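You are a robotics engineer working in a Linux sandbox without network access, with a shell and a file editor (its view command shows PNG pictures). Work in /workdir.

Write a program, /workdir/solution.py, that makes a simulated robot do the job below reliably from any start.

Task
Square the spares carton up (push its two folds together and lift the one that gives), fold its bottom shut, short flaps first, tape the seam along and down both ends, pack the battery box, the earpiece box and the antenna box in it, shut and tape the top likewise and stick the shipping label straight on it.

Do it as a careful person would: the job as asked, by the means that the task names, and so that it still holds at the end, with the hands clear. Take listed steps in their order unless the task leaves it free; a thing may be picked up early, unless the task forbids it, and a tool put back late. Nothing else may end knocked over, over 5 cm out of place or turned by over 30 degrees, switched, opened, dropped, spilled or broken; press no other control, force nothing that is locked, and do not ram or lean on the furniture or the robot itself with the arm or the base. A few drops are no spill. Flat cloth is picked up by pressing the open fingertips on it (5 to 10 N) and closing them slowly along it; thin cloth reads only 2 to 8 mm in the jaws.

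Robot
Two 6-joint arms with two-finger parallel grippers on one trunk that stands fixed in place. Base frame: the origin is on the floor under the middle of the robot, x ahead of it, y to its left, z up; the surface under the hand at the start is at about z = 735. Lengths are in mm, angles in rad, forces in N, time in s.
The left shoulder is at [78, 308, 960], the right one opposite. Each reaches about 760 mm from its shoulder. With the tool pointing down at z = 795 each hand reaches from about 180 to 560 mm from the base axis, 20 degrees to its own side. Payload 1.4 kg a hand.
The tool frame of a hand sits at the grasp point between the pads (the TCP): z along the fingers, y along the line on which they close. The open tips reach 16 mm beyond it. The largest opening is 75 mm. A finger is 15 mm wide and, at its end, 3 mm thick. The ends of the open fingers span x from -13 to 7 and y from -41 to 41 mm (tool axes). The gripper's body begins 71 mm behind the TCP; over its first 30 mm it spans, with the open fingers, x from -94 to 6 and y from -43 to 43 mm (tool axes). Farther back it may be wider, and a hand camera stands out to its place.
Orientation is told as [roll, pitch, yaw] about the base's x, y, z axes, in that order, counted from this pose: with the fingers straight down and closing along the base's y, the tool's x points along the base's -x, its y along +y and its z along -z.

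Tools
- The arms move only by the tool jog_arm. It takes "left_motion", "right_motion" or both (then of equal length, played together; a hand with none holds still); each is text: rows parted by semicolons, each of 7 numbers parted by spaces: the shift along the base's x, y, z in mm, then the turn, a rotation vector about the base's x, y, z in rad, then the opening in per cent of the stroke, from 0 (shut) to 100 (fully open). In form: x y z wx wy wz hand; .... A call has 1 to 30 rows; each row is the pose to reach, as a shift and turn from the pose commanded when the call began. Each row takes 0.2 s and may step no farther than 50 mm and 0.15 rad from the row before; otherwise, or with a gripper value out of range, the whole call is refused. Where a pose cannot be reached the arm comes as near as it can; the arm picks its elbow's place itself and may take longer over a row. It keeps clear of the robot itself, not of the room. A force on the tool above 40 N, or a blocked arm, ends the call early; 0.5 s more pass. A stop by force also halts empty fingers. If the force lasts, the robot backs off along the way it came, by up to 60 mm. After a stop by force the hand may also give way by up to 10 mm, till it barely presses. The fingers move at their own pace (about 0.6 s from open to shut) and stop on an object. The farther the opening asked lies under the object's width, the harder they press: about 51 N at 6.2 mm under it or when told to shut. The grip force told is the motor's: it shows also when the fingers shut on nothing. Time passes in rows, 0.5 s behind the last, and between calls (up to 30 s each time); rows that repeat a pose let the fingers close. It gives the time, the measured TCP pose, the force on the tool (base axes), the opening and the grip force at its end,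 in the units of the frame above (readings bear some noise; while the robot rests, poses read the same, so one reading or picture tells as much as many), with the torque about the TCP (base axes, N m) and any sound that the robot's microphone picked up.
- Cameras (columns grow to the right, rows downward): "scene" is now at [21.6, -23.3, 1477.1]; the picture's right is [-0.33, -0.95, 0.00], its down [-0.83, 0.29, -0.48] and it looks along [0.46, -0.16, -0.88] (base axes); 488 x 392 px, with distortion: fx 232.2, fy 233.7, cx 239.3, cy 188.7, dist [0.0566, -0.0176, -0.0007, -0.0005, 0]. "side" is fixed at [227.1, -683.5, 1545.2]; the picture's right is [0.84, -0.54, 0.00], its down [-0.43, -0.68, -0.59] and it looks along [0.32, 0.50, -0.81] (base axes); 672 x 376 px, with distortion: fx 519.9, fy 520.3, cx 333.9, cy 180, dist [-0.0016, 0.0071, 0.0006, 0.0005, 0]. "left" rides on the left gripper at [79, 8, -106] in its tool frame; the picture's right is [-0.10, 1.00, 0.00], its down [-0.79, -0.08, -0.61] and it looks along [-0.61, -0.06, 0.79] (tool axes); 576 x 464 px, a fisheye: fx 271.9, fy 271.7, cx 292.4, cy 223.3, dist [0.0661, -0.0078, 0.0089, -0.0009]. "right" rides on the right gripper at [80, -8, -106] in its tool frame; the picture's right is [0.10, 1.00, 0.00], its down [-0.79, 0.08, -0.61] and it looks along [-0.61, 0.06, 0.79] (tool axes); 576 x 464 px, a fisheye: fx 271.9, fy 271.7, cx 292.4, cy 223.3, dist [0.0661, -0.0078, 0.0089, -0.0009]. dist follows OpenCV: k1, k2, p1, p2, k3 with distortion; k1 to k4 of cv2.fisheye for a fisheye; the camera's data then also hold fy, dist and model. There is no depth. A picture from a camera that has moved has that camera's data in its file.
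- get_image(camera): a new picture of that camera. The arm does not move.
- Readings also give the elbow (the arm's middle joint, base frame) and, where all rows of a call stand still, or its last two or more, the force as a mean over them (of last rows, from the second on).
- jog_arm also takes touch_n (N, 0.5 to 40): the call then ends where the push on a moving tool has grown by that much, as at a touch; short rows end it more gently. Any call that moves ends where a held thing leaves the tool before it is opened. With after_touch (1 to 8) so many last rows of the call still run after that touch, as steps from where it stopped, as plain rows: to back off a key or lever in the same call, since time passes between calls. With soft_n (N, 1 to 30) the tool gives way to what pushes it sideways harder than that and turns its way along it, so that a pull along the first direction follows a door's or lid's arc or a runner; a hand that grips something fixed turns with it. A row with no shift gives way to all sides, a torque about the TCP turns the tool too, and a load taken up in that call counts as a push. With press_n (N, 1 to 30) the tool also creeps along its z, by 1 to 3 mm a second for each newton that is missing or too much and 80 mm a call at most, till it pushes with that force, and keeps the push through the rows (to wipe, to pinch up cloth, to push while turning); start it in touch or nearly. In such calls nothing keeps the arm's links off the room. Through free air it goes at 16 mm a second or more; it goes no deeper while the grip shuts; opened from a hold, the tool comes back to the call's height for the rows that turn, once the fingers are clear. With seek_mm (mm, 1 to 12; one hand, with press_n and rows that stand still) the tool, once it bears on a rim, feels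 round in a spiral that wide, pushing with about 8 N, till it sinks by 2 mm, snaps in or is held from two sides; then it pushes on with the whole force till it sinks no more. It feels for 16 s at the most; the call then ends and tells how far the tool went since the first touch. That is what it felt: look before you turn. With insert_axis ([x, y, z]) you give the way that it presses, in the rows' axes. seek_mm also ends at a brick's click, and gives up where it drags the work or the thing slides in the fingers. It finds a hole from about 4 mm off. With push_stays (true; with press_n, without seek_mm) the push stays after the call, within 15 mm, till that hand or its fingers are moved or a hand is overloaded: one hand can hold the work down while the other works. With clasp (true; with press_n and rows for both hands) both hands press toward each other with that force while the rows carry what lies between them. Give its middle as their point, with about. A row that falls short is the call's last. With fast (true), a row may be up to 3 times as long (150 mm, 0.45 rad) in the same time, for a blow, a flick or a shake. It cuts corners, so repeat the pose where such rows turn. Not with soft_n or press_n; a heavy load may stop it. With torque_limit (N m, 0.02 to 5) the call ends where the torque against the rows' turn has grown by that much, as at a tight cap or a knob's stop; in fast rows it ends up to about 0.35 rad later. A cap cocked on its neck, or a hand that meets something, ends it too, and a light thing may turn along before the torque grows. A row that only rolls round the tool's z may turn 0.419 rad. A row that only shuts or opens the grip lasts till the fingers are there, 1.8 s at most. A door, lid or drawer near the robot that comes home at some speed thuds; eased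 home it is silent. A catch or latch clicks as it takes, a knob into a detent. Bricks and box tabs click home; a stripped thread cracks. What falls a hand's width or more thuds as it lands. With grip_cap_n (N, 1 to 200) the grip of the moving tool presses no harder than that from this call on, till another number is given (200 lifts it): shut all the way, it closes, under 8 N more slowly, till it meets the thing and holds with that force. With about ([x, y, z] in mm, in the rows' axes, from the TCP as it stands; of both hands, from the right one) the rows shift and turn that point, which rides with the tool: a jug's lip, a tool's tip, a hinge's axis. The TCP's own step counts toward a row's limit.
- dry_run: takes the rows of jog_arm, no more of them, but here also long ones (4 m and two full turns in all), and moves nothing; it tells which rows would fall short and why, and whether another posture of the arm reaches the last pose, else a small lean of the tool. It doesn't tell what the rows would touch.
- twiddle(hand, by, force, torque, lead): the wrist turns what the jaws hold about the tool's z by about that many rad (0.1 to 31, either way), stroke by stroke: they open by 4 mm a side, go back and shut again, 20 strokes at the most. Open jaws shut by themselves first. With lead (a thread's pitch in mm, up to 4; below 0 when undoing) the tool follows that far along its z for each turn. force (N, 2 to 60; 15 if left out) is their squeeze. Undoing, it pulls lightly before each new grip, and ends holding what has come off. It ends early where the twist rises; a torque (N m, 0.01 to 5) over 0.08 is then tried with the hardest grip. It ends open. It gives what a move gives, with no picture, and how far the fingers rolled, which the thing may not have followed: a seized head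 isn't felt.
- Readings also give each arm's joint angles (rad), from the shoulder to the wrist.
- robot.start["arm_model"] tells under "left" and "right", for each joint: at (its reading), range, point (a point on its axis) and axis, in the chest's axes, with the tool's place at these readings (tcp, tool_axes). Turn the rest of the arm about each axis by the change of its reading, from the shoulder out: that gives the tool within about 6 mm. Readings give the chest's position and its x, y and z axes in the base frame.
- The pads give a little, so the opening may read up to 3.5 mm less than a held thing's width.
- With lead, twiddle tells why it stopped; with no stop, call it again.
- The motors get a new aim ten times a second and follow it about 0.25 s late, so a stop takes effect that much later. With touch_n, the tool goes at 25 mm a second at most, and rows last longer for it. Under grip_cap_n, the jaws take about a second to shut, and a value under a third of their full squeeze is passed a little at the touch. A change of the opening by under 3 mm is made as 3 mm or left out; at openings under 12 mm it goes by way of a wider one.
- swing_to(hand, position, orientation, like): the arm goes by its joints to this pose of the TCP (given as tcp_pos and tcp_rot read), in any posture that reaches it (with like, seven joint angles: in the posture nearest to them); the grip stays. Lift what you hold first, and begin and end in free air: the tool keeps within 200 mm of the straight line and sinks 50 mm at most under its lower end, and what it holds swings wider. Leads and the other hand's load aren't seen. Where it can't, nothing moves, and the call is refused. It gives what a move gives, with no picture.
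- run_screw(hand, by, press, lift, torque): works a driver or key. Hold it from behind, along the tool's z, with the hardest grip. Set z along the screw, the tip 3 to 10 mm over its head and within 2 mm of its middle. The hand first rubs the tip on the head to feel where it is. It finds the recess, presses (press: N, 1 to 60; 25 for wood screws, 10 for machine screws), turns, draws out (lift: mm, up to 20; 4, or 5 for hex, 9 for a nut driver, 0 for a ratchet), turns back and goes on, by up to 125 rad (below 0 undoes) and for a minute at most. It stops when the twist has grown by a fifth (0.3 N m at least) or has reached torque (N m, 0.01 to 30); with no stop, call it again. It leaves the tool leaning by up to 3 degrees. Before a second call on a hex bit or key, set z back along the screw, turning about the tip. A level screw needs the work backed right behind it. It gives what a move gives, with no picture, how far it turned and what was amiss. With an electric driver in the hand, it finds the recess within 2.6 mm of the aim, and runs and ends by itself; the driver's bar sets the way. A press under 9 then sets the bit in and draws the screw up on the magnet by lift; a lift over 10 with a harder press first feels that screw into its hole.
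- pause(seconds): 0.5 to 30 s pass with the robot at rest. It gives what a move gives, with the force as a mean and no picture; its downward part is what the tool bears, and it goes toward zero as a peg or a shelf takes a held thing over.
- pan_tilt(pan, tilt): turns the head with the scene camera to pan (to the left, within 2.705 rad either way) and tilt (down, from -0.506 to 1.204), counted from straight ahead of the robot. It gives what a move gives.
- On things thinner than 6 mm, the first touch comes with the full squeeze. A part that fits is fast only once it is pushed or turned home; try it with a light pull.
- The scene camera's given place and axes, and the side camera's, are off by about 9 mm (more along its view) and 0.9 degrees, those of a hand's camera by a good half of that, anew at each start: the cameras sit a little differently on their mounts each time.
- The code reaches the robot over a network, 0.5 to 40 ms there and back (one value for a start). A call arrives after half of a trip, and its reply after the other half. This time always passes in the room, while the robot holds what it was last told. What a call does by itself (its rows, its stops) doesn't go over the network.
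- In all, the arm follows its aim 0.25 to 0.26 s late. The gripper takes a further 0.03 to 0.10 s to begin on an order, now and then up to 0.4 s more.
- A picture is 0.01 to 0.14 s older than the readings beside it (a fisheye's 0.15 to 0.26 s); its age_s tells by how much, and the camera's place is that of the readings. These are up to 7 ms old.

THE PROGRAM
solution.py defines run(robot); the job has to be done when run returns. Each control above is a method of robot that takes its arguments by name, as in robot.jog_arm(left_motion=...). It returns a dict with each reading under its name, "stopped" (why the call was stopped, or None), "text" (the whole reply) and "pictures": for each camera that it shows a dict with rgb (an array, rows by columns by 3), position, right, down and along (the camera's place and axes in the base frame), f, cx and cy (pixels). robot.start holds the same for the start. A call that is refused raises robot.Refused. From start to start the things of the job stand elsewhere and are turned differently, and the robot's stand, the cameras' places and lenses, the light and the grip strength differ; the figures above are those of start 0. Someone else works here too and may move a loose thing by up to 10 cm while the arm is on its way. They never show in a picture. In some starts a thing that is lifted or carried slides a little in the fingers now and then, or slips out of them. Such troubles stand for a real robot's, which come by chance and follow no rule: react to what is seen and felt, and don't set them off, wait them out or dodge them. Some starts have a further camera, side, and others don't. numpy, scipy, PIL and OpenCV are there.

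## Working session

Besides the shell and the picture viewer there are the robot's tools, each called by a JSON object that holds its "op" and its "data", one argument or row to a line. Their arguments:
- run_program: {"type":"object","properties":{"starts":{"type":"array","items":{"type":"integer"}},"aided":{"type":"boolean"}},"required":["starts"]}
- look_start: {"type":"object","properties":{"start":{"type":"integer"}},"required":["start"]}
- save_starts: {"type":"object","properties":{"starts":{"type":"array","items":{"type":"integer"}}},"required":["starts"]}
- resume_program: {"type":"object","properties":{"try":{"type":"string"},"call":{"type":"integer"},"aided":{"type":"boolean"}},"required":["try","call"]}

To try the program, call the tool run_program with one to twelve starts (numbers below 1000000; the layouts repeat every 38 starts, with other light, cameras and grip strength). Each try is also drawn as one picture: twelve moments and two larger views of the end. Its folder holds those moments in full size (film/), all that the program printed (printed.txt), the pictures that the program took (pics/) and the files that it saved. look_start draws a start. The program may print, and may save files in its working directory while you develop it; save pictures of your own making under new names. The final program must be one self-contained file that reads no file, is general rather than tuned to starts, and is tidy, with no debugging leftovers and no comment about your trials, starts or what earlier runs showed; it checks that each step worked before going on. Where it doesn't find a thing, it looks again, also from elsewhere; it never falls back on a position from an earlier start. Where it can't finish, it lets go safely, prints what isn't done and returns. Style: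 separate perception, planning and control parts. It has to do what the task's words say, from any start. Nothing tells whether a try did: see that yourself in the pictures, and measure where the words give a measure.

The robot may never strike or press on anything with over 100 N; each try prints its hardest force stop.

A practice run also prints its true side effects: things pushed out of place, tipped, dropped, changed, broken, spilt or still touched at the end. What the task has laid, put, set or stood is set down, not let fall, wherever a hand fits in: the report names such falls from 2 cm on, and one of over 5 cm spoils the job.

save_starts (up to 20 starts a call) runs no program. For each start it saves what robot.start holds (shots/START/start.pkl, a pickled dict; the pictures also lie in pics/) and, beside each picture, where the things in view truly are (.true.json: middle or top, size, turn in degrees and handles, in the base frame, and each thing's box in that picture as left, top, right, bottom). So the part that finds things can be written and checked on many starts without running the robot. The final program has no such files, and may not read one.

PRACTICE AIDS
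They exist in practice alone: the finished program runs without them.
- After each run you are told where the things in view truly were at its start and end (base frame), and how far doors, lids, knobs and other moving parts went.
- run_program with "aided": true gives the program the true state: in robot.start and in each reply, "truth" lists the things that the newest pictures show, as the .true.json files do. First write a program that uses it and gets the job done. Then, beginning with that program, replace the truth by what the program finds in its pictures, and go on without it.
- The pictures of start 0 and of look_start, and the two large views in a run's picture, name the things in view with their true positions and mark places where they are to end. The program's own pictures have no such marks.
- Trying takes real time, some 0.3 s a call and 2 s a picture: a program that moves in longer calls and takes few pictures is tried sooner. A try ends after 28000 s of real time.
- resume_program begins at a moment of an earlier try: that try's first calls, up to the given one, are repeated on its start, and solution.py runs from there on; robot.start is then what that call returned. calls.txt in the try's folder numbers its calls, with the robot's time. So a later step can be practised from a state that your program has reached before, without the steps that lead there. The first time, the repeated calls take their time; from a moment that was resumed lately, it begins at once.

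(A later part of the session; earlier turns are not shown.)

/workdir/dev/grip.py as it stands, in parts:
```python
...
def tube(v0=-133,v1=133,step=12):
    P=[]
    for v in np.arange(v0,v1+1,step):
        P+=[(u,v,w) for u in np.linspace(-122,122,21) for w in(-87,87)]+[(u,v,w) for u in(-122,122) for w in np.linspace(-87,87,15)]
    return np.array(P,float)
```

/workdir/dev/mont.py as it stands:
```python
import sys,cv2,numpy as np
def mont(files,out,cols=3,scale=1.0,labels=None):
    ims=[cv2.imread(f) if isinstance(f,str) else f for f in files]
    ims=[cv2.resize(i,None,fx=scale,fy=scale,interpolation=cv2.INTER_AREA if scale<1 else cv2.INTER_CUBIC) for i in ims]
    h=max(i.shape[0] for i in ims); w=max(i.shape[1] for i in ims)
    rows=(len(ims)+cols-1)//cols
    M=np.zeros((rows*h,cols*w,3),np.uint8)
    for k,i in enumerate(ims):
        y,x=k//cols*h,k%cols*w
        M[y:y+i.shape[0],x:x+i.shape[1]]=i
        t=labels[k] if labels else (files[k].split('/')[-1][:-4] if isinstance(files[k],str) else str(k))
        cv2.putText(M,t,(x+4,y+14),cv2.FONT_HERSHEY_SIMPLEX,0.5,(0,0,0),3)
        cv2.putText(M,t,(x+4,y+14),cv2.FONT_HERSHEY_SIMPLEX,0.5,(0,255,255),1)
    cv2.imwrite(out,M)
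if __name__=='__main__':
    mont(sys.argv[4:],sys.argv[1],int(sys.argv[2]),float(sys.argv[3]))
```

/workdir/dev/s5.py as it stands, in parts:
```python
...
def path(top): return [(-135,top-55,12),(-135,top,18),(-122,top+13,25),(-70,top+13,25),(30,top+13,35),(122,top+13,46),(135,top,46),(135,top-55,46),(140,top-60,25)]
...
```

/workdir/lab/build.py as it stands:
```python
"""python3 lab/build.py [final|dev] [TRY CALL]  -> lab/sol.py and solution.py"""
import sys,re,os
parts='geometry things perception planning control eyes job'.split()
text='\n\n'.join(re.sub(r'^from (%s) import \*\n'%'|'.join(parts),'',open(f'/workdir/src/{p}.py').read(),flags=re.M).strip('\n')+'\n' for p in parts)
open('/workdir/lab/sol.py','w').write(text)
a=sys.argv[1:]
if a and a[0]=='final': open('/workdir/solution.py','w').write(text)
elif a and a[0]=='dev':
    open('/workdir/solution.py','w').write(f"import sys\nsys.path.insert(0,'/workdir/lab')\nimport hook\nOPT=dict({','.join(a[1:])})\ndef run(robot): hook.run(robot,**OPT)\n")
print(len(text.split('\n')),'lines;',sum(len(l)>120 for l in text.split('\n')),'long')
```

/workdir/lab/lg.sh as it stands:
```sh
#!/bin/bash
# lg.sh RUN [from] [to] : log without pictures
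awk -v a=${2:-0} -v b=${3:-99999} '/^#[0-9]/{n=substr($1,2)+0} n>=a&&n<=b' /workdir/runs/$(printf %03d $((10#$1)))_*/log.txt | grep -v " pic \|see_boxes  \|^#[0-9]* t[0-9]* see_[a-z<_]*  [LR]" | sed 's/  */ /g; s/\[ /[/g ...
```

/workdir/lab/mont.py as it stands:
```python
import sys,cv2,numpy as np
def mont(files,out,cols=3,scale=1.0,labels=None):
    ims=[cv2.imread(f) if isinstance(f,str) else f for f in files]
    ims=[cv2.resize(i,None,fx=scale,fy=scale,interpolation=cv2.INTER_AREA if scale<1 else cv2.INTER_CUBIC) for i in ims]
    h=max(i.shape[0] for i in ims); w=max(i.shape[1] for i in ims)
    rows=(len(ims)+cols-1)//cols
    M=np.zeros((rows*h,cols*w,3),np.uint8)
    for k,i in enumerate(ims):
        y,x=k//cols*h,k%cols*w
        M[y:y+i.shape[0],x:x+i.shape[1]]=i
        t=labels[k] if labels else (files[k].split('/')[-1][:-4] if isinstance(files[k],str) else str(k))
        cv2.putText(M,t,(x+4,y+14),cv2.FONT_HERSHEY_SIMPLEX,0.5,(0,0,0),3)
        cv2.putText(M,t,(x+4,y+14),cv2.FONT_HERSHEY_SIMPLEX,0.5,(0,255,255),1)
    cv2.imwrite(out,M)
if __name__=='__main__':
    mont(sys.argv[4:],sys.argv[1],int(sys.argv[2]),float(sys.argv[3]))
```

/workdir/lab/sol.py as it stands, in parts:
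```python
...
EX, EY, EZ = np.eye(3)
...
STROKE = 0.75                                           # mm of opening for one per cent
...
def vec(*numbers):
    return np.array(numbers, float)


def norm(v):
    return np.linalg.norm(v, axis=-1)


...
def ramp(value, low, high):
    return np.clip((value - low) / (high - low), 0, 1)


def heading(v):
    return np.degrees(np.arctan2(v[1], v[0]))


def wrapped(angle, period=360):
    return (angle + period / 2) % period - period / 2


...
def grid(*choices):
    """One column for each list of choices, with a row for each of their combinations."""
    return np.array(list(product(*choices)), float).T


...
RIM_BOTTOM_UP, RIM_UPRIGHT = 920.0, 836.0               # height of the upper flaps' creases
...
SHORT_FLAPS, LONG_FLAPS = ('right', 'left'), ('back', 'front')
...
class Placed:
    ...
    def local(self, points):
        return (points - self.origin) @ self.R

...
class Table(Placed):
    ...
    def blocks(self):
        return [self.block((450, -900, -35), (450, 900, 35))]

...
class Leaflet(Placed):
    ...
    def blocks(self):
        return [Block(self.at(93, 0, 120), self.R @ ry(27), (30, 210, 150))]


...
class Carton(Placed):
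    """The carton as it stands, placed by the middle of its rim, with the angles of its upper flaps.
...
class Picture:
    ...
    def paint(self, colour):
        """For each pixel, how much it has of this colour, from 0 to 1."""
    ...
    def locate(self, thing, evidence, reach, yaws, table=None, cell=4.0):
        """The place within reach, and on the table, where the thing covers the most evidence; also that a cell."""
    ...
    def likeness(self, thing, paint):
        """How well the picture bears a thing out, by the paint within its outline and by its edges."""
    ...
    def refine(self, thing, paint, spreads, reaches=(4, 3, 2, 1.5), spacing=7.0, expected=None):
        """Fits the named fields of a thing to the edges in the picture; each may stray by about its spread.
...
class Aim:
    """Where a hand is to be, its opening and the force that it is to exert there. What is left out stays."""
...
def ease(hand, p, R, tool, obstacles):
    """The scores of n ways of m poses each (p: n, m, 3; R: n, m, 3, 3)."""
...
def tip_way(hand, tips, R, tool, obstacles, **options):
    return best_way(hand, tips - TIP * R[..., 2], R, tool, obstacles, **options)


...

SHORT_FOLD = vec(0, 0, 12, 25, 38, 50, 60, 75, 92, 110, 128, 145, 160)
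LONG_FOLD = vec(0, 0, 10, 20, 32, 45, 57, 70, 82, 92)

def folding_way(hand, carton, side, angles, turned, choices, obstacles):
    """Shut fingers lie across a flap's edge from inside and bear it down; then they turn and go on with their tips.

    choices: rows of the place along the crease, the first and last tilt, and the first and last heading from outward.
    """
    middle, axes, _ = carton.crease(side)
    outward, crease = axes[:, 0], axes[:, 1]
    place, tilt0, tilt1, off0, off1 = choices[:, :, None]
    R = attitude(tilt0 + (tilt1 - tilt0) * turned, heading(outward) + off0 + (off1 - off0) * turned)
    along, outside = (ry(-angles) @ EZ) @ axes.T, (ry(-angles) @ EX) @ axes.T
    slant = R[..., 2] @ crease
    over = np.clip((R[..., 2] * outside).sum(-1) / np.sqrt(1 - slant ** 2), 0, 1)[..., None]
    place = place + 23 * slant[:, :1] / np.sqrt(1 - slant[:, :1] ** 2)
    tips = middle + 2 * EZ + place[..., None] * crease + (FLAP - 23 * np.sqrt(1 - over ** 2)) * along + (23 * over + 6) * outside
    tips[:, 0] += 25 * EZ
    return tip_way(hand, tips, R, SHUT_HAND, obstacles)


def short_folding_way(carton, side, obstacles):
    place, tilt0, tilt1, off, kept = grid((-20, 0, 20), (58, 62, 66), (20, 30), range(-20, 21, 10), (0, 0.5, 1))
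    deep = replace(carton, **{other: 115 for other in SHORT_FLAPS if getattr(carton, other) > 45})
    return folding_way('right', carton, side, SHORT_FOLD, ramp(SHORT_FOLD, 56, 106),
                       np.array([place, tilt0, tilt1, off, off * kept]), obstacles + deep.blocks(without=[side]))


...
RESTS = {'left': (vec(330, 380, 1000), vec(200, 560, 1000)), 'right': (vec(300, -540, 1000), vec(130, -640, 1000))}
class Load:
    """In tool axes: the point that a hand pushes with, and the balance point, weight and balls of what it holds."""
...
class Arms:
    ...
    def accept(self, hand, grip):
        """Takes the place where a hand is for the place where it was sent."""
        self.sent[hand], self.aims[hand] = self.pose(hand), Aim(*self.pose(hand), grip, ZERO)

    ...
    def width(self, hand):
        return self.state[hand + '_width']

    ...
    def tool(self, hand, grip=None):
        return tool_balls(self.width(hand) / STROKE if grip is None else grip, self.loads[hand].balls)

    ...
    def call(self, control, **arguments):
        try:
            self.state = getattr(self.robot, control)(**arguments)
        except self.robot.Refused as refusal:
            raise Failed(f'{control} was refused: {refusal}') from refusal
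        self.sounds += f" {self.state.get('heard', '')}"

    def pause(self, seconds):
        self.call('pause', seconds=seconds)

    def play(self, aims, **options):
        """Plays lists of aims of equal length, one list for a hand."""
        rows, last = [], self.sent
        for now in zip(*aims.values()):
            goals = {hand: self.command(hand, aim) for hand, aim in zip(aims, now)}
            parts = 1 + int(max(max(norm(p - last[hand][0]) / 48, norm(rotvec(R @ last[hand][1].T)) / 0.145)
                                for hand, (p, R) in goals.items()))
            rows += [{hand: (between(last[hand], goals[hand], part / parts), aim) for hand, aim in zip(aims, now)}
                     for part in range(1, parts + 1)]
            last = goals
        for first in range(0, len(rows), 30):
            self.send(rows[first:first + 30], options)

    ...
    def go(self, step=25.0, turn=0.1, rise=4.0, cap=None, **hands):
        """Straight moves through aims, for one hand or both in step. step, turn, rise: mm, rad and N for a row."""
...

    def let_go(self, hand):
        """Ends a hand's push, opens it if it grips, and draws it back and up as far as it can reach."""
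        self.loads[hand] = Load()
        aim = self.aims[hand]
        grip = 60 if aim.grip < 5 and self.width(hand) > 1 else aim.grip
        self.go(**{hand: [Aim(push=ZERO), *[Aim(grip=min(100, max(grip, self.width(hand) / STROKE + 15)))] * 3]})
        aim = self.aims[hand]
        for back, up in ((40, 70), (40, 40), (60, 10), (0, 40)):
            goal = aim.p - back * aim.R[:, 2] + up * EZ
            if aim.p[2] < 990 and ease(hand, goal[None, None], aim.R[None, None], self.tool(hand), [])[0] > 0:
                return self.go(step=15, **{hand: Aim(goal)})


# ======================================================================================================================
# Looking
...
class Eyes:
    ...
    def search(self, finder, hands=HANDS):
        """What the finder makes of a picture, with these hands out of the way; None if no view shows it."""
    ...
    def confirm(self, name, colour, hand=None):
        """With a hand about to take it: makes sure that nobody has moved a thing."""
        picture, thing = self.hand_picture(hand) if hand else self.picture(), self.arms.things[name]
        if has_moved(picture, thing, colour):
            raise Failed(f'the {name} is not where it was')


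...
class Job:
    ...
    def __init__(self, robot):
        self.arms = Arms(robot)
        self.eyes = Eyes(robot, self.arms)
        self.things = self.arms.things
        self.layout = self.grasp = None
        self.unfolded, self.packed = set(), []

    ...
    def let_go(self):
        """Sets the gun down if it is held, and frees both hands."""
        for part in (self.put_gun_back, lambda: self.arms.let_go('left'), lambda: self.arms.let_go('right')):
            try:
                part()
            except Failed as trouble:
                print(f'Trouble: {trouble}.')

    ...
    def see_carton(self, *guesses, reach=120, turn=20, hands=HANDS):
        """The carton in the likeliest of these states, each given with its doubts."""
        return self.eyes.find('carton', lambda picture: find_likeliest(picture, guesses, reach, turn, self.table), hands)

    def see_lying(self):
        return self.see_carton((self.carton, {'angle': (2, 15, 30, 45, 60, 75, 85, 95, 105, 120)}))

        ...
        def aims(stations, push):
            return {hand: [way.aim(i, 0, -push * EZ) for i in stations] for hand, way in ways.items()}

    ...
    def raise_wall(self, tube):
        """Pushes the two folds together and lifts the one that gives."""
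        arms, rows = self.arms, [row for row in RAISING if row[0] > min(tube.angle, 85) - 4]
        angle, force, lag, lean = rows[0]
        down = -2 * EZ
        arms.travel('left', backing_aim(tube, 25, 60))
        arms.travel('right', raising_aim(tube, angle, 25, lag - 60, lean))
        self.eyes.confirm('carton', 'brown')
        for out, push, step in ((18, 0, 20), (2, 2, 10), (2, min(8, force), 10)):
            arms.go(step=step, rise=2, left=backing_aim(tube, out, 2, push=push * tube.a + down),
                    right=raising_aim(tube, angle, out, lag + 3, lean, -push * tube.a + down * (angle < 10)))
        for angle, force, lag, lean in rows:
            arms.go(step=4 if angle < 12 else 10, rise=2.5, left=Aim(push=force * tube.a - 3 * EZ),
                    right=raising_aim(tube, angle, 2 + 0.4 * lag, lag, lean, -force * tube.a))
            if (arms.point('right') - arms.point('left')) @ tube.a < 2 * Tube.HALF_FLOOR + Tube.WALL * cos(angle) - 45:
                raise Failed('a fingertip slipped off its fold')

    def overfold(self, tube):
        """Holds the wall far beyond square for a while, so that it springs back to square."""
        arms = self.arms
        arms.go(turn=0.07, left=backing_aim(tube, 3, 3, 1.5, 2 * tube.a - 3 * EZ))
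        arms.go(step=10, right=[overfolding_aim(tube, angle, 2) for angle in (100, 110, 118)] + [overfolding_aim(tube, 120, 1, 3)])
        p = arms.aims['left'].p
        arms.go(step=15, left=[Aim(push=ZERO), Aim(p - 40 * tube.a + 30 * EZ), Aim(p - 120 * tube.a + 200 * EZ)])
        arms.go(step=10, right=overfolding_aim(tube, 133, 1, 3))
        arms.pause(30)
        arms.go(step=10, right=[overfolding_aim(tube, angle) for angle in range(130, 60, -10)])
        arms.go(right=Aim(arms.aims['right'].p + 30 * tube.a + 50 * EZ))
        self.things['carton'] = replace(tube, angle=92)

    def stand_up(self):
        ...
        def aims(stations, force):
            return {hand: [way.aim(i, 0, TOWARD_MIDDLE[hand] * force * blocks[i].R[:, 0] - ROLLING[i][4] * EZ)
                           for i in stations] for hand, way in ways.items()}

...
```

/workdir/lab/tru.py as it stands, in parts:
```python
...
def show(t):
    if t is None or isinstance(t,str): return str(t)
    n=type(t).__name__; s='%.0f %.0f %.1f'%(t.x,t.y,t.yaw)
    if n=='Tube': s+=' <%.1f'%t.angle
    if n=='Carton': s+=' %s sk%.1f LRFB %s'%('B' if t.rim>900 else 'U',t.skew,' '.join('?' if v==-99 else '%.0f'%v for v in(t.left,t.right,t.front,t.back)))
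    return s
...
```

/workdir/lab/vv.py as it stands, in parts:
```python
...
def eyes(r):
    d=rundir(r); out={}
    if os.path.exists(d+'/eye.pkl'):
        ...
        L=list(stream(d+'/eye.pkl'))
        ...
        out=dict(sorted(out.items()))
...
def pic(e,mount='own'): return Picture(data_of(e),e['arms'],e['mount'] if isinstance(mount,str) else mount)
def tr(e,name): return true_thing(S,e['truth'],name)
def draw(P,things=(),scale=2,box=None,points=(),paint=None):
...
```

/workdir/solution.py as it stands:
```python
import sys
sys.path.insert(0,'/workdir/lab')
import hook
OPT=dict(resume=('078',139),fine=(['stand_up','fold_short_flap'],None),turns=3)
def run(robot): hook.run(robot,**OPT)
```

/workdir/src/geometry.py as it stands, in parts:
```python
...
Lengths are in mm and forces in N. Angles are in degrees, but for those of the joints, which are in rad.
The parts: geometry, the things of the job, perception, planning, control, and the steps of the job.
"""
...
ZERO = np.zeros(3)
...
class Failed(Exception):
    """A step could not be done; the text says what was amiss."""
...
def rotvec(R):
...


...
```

```bash
cd /workdir; python3 lab/build.py dev "resume=('078',147)" "fine=(['fold_short_flap'],'right')" turns=1; cat > /tmp/a.py <<'E'
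import sys; sys.path.insert(0,'/workdir/lab')
from vv import *
e=eyes(78)[148]; K=e['things']['carton']; print(K)
obs=[b for k,t in e['things'].items() if k!='carton' for b in t.blocks()]
w=short_folding_way(K,'right',obs); print(w.score)
for p,R in zip(w.p,w.R): print(K.local(p+16*R[:,2]),np.degrees(np.arccos(-R[2,2])).round(),wrapped(heading(R[:,2])-K.yaw).round())
E
python3 /tmp/a.py
```

```text
2240 lines; 24 long
Carton(x=439.4162617035477, y=-114.86218891618344, yaw=-56.21236292823173, rim=920.0, skew=-4.760255056674674, left=-0.17783965466443633, right=2.098262697822541, front=-0.23214682156054312, back=1.8715938193001016)
1.052599686002313
[147.1   4.9  97.3] 58.0 15.0
[147.1   4.9  72.3] 58.0 15.0
[129.4   6.3  71.7] 58.0 15.0
[110.8   7.9  66.8] 58.0 15.0
[93.7  9.3 57.9] 58.0 15.0
[80.1 10.4 46.5] 58.0 15.0
[71.6 11.2 36.2] 56.0 15.0
[63.9 11.8 21.8] 47.0 15.0
[60.1 12.1  3.8] 38.0 15.0
[ 62.   12.  -15.6] 30.0 15.0
[ 69.7  11.3 -33.4] 30.0 15.0
[ 81.7  10.3 -47.3] 30.0 15.0
[ 95.3   9.2 -56.2] 30.0 15.0
```

{"op": "resume_program", "data": {
  "try": "078_start14",
  "call": 147,
  "aided": true
}}

```text
start 14: the program ran to its end; ended at 299 s after 39 calls; force stops 0; side effects: none; picture: runs/081_start14/film.png
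truly, at the start (base frame, mm): spares carton middle [450.0, -95.0, 737.0], turned -90.0 degrees; battery box middle [361.0, 78.0, 749.0], turned -26.0 degrees; spares carton inside top [405.0, -95.0, 823.0], turned -90.0 degrees; earpiece box middle [301.0, 179.0, 751.0], turned 46.0 degrees; antenna box middle [401.0, 253.0, 748.0], turned -83.0 degrees; shipping label middle [600.0, 150.0, 810.0], turned -90.0 degrees; spares carton front bottom flap middle [356.0, -95.0, 737.0], turned to 0.0 degrees (shut 90.0, open 0.0); spares carton left bottom flap middle [360.0, -60.0, 744.0], turned to 0.0 degrees (shut 90.0, open 0.0); spares carton back bottom flap middle [356.0, -265.0, 747.0], turned to 0.0 degrees (shut 90.0, open 0.0); spares carton left wall middle [450.0, -60.0, 744.0], turned to 2.0 degrees (shut 90.0, open 0.0); spares carton right bottom flap middle [360.0, -300.0, 740.0], turned to -0.0 degrees (shut 90.0, open 0.0); spares carton back wall middle [450.0, -265.0, 747.0], turned to 178.0 degrees (shut 90.0, open 0.0); spares carton right wall middle [450.0, -300.0, 740.0], turned to 2.0 degrees (shut 90.0, open 0.0); label feeder middle [626.0, 150.0, 772.0], turned -90.0 degrees; spares carton left top flap middle [540.0, -60.0, 744.0], turned to 0.0 degrees (shut 90.0, open 0.0); spares carton front top flap middle [544.0, -95.0, 737.0], turned to 0.0 degrees (shut 90.0, open 0.0)
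truly, at the end (base frame, mm): spares carton middle [321.0, -93.0, 871.0], turned -50.0 degrees; battery box middle [307.0, 112.0, 749.0], turned -17.0 degrees; spares carton inside top [387.0, -37.0, 916.0], turned -50.0 degrees; earpiece box middle [303.0, 201.0, 751.0], turned 46.0 degrees; antenna box middle [401.0, 253.0, 748.0], turned -83.0 degrees; shipping label middle [600.0, 150.0, 810.0], turned -90.0 degrees; spares carton right bottom flap middle [457.0, -118.0, 956.0], turned to 29.9 degrees (shut 90.0, open 0.0); spares carton right wall middle [470.0, -135.0, 871.0], turned to 85.4 degrees (shut 90.0, open 0.0); spares carton front bottom flap middle [321.0, -93.0, 965.0], turned to 0.2 degrees (shut 90.0, open 0.0); spares carton back bottom flap middle [462.0, 10.0, 965.0], turned to -1.5 degrees (shut 90.0, open 0.0); spares carton right top flap middle [470.0, -135.0, 782.0], turned to -0.0 degrees (shut 90.0, open 0.0); spares carton back wall middle [461.0, 9.0, 871.0], turned to 94.6 degrees (shut 90.0, open 0.0); spares carton front top flap middle [320.0, -93.0, 778.0], turned to -0.2 degrees (shut 90.0, open 0.0); spares carton left bottom flap middle [312.0, 51.0, 961.0], turned to 0.1 degrees (shut 90.0, open 0.0); spares carton back top flap middle [460.0, 8.0, 778.0], turned to 1.4 degrees (shut 90.0, open 0.0); spares carton left wall middle [312.0, 51.0, 871.0], turned to 85.4 degrees (shut 90.0, open 0.0)
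truly, parts that move: spares carton front bottom flap turns from 90 (shut) to 0 (open) degrees: 0 at the start, 0 to 0.2 on the way, 0.2 at the end; spares carton left bottom flap turns from 90 (shut) to 0 (open) degrees: 0 at the start, 0 to 0.1 on the way, 0.1 at the end; spares carton back bottom flap turns from 90 (shut) to 0 (open) degrees: 0 at the start, -1.6 to 0.7 on the way, -1.5 at the end; spares carton left wall turns from 90 (shut) to 0 (open) degrees: 2 at the start, 2 to 86.6 on the way, 85.4 at the end; spares carton right bottom flap turns from 90 (shut) to 0 (open) degrees: -0 at the start, -1.8 to 58.7 on the way, 29.9 at the end; spares carton back wall turns from 90 (shut) to 0 (open) degrees: 178 at the start, 93.4 to 178 on the way, 94.6 at the end; spares carton right wall turns from 90 (shut) to 0 (open) degrees: 2 at the start, 2 to 86.6 on the way, 85.4 at the end; spares carton left top flap turns from 90 (shut) to 0 (open) degrees: 0 at the start, 0 to 0 on the way, 0 at the end
```

```bash
cd /workdir; lab/lg.sh 81 | sed 's/fold_short_flap<fold_shut//' | head -22; cd runs/081*/pics; python3 /workdir/lab/mont.py /tmp/v.png 3 1 $(ls *right.png | grep -v 000 | sed -n 2,7p)
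```

```text
== 4 fold the bottom shut @147 t0 cpu0 real0
 SEE carton 440 -115 -56.3 B sk-4.7 LRFB -0 3 -0 2 | true 432 -110 -57.0 B sk-4.0 LRFB 0 -0 0 ?
#149 t270  R[516 -225 1029] F[4 1 2] w0.0 | 435 -114 -57.0 B sk-4.0 LRFB 0 -0 0 1
#150 t271  R[514 -227 1007] F[-4 -3 8] w0.0 | 438 -114 -57.0 B sk-4.0 LRFB 0 -2 0 1
#152 t273  R[508 -216 1007] F[-2 -2 7] w0.0 | 437 -114 -57.0 B sk-4.0 LRFB 0 4 0 1
#154 t274  R[500 -202 1005] F[0 -2 8] w0.0 | 437 -114 -57.0 B sk-4.0 LRFB 0 14 0 1
#156 t275  R[491 -187 998] F[1 0 9] w0.0 | 437 -114 -57.0 B sk-4.0 LRFB 0 27 0 0
#158 t276  R[483 -171 985] F[-2 0 7] w0.0 | 438 -112 -57.0 B sk-4.0 LRFB 0 42 0 -1
#160 t277  R[477 -161 966] F[-4 -4 3] w0.0 | 438 -112 -57.0 B sk-3.5 LRFB 0 58 0 -2
#162 t278  R[480 -162 962] F[-1 -3 5] w0.0 | 438 -112 -57.0 B sk-3.5 LRFB 0 59 0 -2
#164 t280  R[483 -164 949] F[-6 -4 4] w0.0 | 422 -86 -56.0 B sk-3.4 LRFB 0 47 0 -2
#166 t281  R[487 -163 939] F[-4 -2 7] w0.0 | 416 -73 -56.0 B sk-5.1 LRFB 0 40 0 -2
#168 t282  R[485 -164 904] F[-1 0 1] w0.0 | 400 -46 -53.0 B sk-5.1 LRFB 0 38 0 -2
#170 t283  R[490 -168 896] F[2 2 9] w0.0 | 398 -51 -50.0 B sk-5.1 LRFB 0 39 0 -2
#172 t285  R[499 -181 895] F[1 1 10] w0.0 | 405 -62 -50.0 B sk-4.6 LRFB 0 45 0 -2
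#174 t293  pause 
#175 t294  R[491 -171 897] F[-4 -2 5] w0.0 | 400 -54 -50.0 B sk-4.6 LRFB 0 41 0 -2
#177 t295  R[482 -162 903] F[1 1 0] w0.0 | 393 -46 -50.0 B sk-4.6 LRFB 0 32 0 -2
#179 t296  R[478 -156 916] F[-3 -1 -2] w0.0 | 393 -46 -50.0 B sk-4.6 LRFB 0 31 0 -2
#181 t296  R[477 -153 935] F[6 3 2] w0.0 | 392 -43 -50.0 B sk-4.6 LRFB 0 30 0 -2
#183 t298  R[477 -155 950] F[-2 -2 0] w0.0 | 391 -42 -50.0 B sk-4.6 LRFB 0 30 0 -2
#185 t299  R[514 -226 1021] F[-1 0 -1] w0.0 
```

View /tmp/v.png

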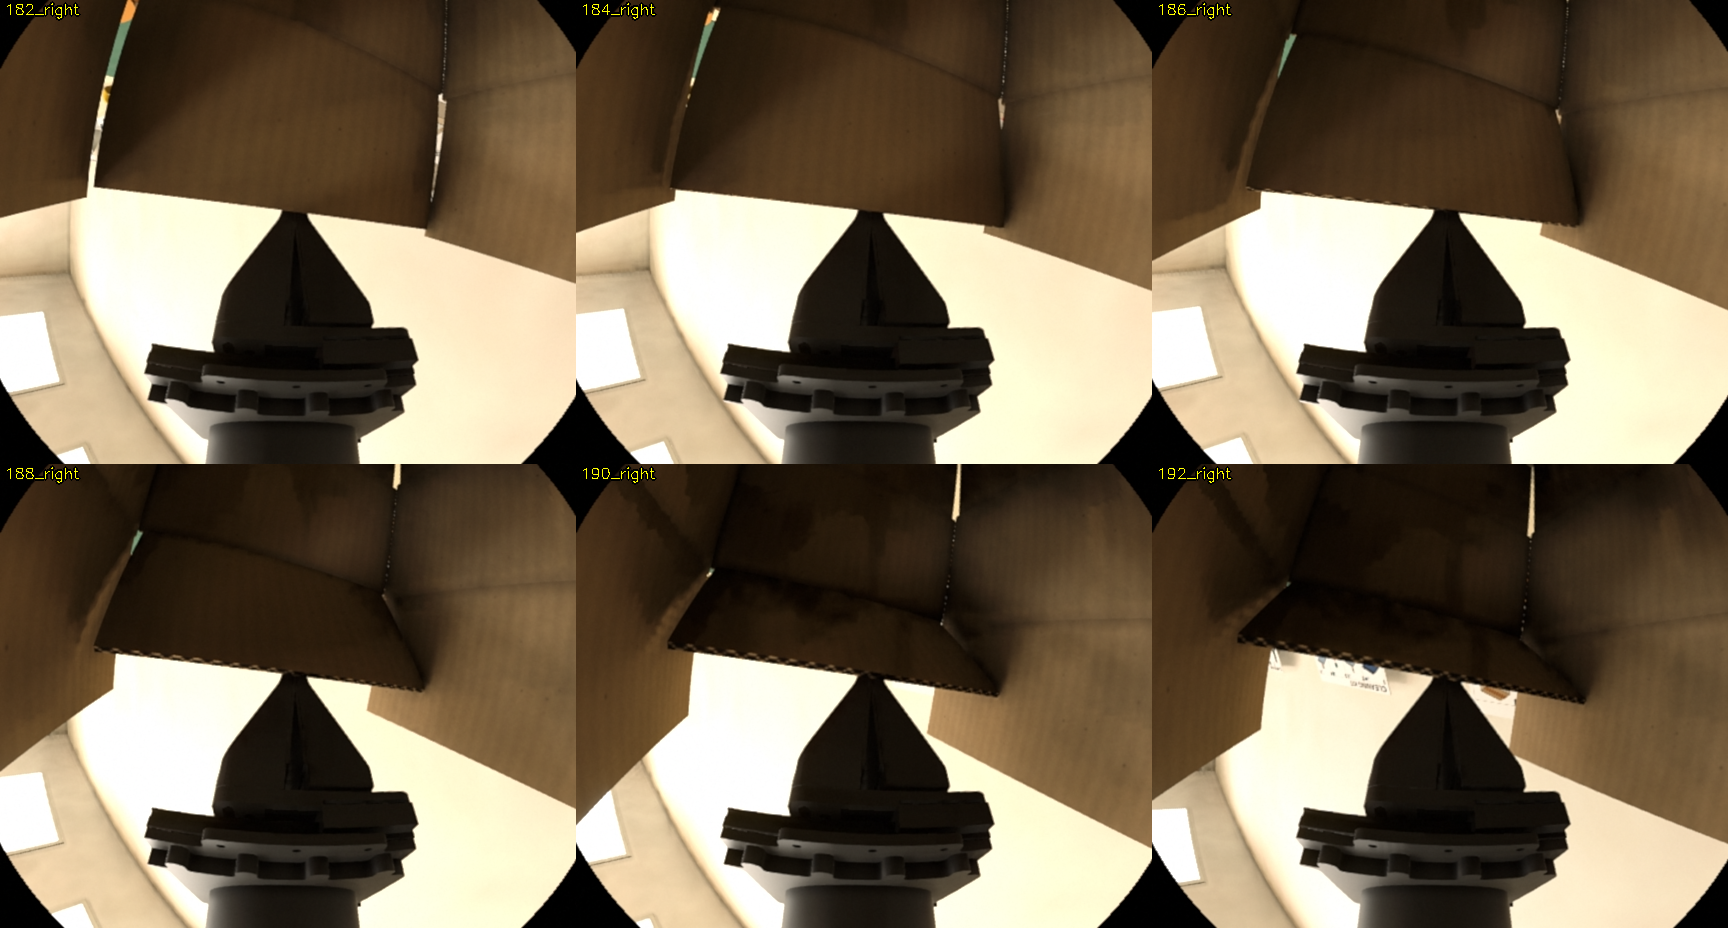

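```bash
cd /workdir; cat > /tmp/a.py <<'E'
import sys; sys.path.insert(0,'/workdir/lab')
from vv import *
def way(carton,side,t,deepa=115):
    place, tilt0, tilt1, off, kept = grid((-20, 0, 20), (t,), (10,20, 30), range(-20, 21, 10), (0, 0.5, 1))
    deep = replace(carton, **{other: deepa for other in SHORT_FLAPS if getattr(carton, other) > 45})
    A=vec(0,0,12,25,38,52,t-2,t+12,95,110,128,145,160)
    return folding_way('right', carton, side, A, ramp(A, t-2, 110),np.array([place, tilt0, tilt1, off, off * kept]), deep.blocks(without=[side]))
for K in (Carton(450,-120,-57),Carton(450,-170,-57),Carton(500,-120,-57),Carton(450,-120,-45),Carton(450,-120,-67),Carton(430,-115,-60,RIM_UPRIGHT),Carton(480,-115,-60,RIM_UPRIGHT)):
    print(show(K)[:16],*['| %d: %.2f %.2f %.2f'%(t,way(K,'right',t).score,way(replace(K,right=85),'left',t).score,way(replace(K,right=85),'left',t,135).score) for t in(62,66,70,74,78)])
E
python3 /tmp/a.py
```

```text
450 -120 -57.0 B | 62: 0.88 0.84 0.84 | 66: 0.83 0.51 0.81 | 70: 0.69 -0.00 0.60 | 74: 0.16 -0.41 0.28 | 78: -0.01 -0.67 -0.07
450 -170 -57.0 B | 62: 0.89 0.53 0.53 | 66: 0.85 0.39 0.41 | 70: 0.71 -0.00 0.23 | 74: 0.18 -0.07 -0.07 | 78: -0.37 -0.45 -0.45
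500 -120 -57.0 B | 62: 0.84 0.64 0.64 | 66: 0.81 0.47 0.61 | 70: 0.69 -0.00 0.52 | 74: 0.17 -0.08 0.25 | 78: -0.00 -0.01 -0.01
450 -120 -45.0 B | 62: 0.89 -0.16 -0.16 | 66: 0.86 -0.34 -0.34 | 70: 0.74 -0.58 -0.58 | 74: 0.21 -0.87 -0.87 | 78: -0.37 -1.22 -1.22
450 -120 -67.0 B | 62: 0.86 0.87 1.12 | 66: 0.81 0.52 0.82 | 70: 0.67 -0.00 0.61 | 74: 0.13 -0.41 0.29 | 78: -0.09 -0.59 -0.07
430 -115 -60.0 U | 62: 0.87 0.86 1.03 | 66: 0.82 0.51 0.81 | 70: 0.69 -0.00 0.60 | 74: 0.15 -0.41 0.28 | 78: -0.42 -0.19 -0.07
480 -115 -60.0 U | 62: 0.88 0.86 0.86 | 66: 0.83 0.51 0.81 | 70: 0.69 -0.00 0.60 | 74: 0.16 -0.04 0.28 | 78: -0.12 -0.49 -0.07
```

```bash
cd /workdir; cat > /tmp/a.py <<'E'
import sys; sys.path.insert(0,'/workdir/lab')
from vv import *
E=eyes(78); ims=[]
for n in (107,109):
    e=E[n]; P=pic(e); g=e['things']['carton']; tb=e['things']['table']; brown=P.paint('brown')
    c=g; reach,turn=120,20
    for _ in range(2):
        c,cover=P.locate(c,brown-.5,reach,c.yaw+np.linspace(-turn,turn,9),tb); print(show(c),cover)
        L=[(round(P.likeness(replace(c,angle=v),brown)),v) for v in (2, 15, 30, 45, 60, 75, 85, 95, 105, 120)]; print(L); c=replace(c,angle=max(L)[1]); reach,turn=16,6
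    r=P.refine(c,brown,dict(x=10,y=10,yaw=5,angle=6)); print(show(r[0]),r[1:],show(tr(e,'carton')))
    ims+=[draw(P,[r[0]],3,(g.origin,110)),draw(P,[tr(e,'carton')],3,(g.origin,110),paint=brown)]
mont(ims,'/tmp/v.png',2)
E
python3 /tmp/a.py
```

```text
424 -101 -91.7 <92.0 0.41806313191807565
[(1918, 2), (1980, 15), (2086, 30), (2465, 45), (3128, 60), (3966, 75), (4167, 85), (4221, 95), (3514, 105), (2620, 120)]
424 -113 -91.7 <95.0 0.41937646272386037
[(1637, 2), (1657, 15), (1737, 30), (2073, 45), (2677, 60), (3527, 75), (4009, 85), (4247, 95), (3909, 105), (2978, 120)]
428 -110 -86.8 <90.1 (np.int64(301), np.float64(0.14285714285714285)) 423 -60 -80.0 <63.2
424 -105 -91.7 <92.0 0.41877442461765024
[(1861, 2), (1927, 15), (2028, 30), (2361, 45), (2944, 60), (3697, 75), (3945, 85), (4159, 95), (3347, 105), (2534, 120)]
424 -113 -91.7 <95.0 0.4214656583814056
[(1672, 2), (1723, 15), (1804, 30), (2146, 45), (2675, 60), (3413, 75), (3801, 85), (4117, 95), (3697, 105), (2780, 120)]
426 -115 -90.8 <94.0 (np.int64(284), np.float64(0.10915492957746478)) 423 -60 -80.0 <63.2
```

View /tmp/v.png

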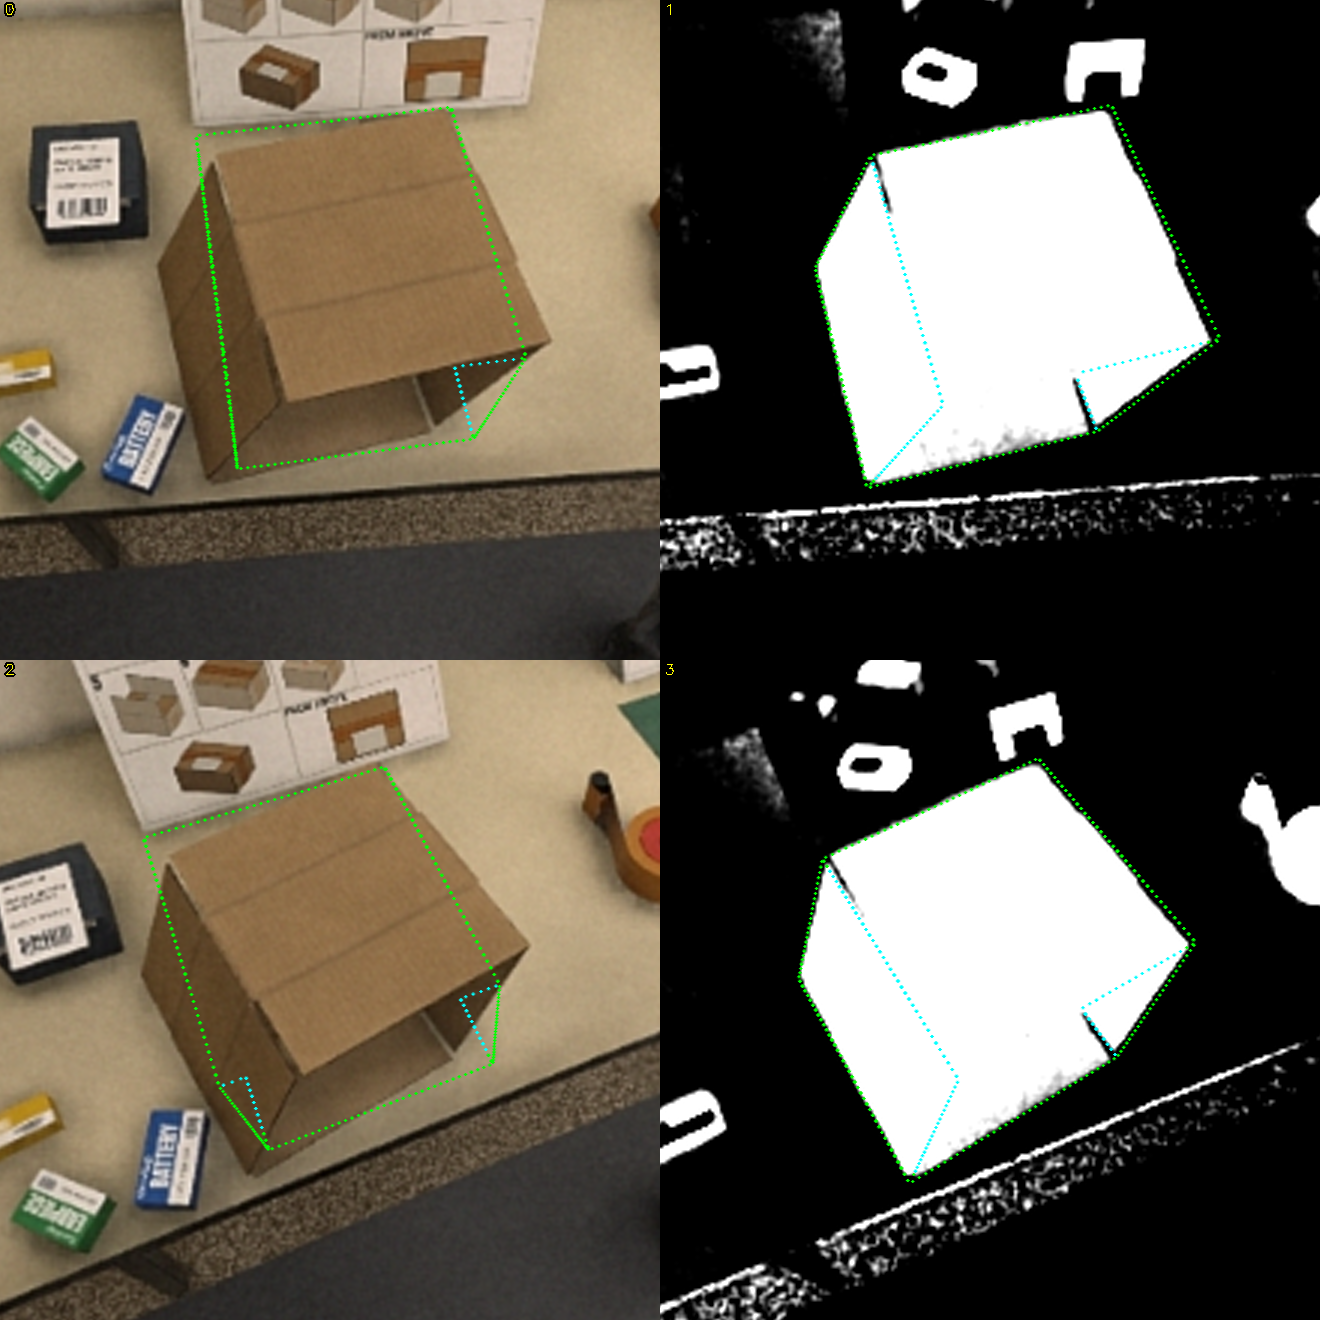

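```bash
cd /workdir; cat > lab/ed.py <<'E'
def sub(f,*pairs):
    p='/workdir/src/'+f+'.py' if '/' not in f else f; s=open(p).read()
    for a,b in zip(pairs[::2],pairs[1::2]):
        assert s.count(a)==1,(s.count(a),a); s=s.replace(a,b)
    open(p,'w').write(s)
def cut(f,a,b,new):
    p='/workdir/src/'+f+'.py' if '/' not in f else f; s=open(p).read()
    assert s.count(a)==1,(s.count(a),a); i=s.index(a); j=s.index(b,i+1) if b else len(s); open(p,'w').write(s[:i]+new+s[j:])
E
PYTHONPATH=lab python3 - <<'E'
from ed import *
sub('planning',"SHORT_FOLD = vec(0, 0, 12, 25, 38, 50, 60, 75, 92, 110, 128, 145, 160)","SHORT_FOLD = vec(0, 0, 12, 25, 38, 52, 67, 80, 95, 110, 128, 145, 160)",
"grid((-20, 0, 20), (58, 62, 66), (20, 30), range(-20, 21, 10), (0, 0.5, 1))","grid((-20, 0, 20), (66, 70), (20, 30), range(-20, 21, 10), (0, 0.5, 1))",
"{other: 115 for","{other: 130 for","ramp(SHORT_FOLD, 56, 106),\n                       np.array([place, tilt0, tilt1, off, off * kept]), obstacles + deep.blocks(without=[side]))",
"ramp(SHORT_FOLD, 66, 110),\n                       np.array([place, tilt0, tilt1, off, off * kept]), obstacles + deep.blocks(without=[side]),\n                       tilt0 / 10 - np.abs(off) / 100)",
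"def folding_way(hand, carton, side, angles, turned, choices, obstacles):","def folding_way(hand, carton, side, angles, turned, choices, obstacles, liking=0.0):",
"    return tip_way(hand, tips, R, SHUT_HAND, obstacles)\n","    return tip_way(hand, tips, R, SHUT_HAND, obstacles, liking=liking)\n")
sub('job',"""        return self.see_carton((self.carton, {'angle': (2, 15, 30, 45, 60, 75, 85, 95, 105, 120)}))""",
"""        tube = self.carton
        return self.see_carton(*[(replace(tube, angle=angle), {'angle': np.maximum(angle + vec(-10, 0, 10), 2)})
                                 for angle in ((2, 30, 60, 90) if tube.angle > 10 else (2,))])""",
"""        p = arms.aims['left'].p
        arms.go(step=15, left=[Aim(push=ZERO), Aim(p - 40""","""        arms.pause(20)
        p = arms.aims['left'].p
        arms.go(step=15, left=[Aim(push=ZERO), Aim(p - 40""",
"""        arms.pause(30)
""","""        arms.pause(25)
""","""        self.things['carton'] = replace(tube, angle=92)
""","","""        self.eyes.confirm('carton', 'brown')
""","""        self.eyes.confirm('carton', 'brown')
        self.things['carton'] = replace(tube, angle=92)
""","self.layout = self.grasp = None","self.layout = self.grasp = self.gun_spot = None")
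cut('control',"        for first in range(0, len(rows), 30):","    def go(",'''        while rows:
            rows = rows[self.send(rows[:30], options):]

    def send(self, rows, options):
        """Plays rows and tells how many are done with. A hold that is lost on the way is for the caller to check."""
        def text(hand, pose, aim):
            p, R = self.sent[hand]
            return ' '.join(f'{number:.4f}' for number in (*pose[0] - p, *rotvec(pose[1] @ R.T), aim.grip))

        motions = {hand + '_motion': '; '.join(text(hand, *row[hand]) for row in rows) for hand in rows[0]}
        self.call('jog_arm', **motions, **options)
        trouble = self.state['stopped'] or next((key for key in self.state if 'out of reach' in key), None)
        if not trouble:
            for hand, (pose, aim) in rows[-1].items():
                self.sent[hand], self.aims[hand] = pose, aim
            return len(rows)
        number = re.search(r'row (\\d+)', trouble)
        done = int(number[1]) if number else 1
        for hand, (_, aim) in rows[done - 1].items():
            self.accept(hand, aim.grip)
            self.unsure.add(hand)
        if 'left the tool' not in trouble:
            raise Failed(f'a move ended early: {trouble}')
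        return done

''')
E
grep -n "import" src/geometry.py
```

```text
6:from dataclasses import dataclass, field, replace
7:from itertools import combinations, permutations, product
9:import cv2
10:import numpy as np
11:from scipy.spatial.transform import Rotation
```

```bash
cd /workdir; PYTHONPATH=lab python3 - <<'E'
from ed import *
sub('geometry',"from dataclasses import dataclass, field, replace","import re\nfrom dataclasses import dataclass, replace")
sub('control',"        return done\n","        return max(done - 1, 1)\n")
cut('control',"    def let_go(",None,'''    def let_go(self, hand):
        """Ends a hand's push, opens it unless it is shut, and draws it back and up as far as it can reach."""
        self.loads[hand] = Load()
        if min(norm(self.aims[hand].p - rest) for rest in RESTS[hand]) < 10:
            return
        grip = np.clip(self.width(hand) / STROKE + 15, 60, 100) if self.width(hand) > 1 else 0
        self.go(**{hand: [Aim(push=ZERO), *[Aim(grip=grip)] * 3]})
        for choices in (((45, 10), (30, 0)), ((15, 60), (15, 30))):
            aim = self.aims[hand]
            goals = [aim.p - back * aim.R[:, 2] + up * EZ for back, up in choices]
            goals = [p for p in goals if ease(hand, p[None, None], aim.R[None, None], self.tool(hand), [])[0] > 0]
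            if goals:
                self.go(step=15, **{hand: Aim(goals[0])})
''')
E
python3 lab/build.py dev upto=3
```

```text
2253 lines; 24 long
```

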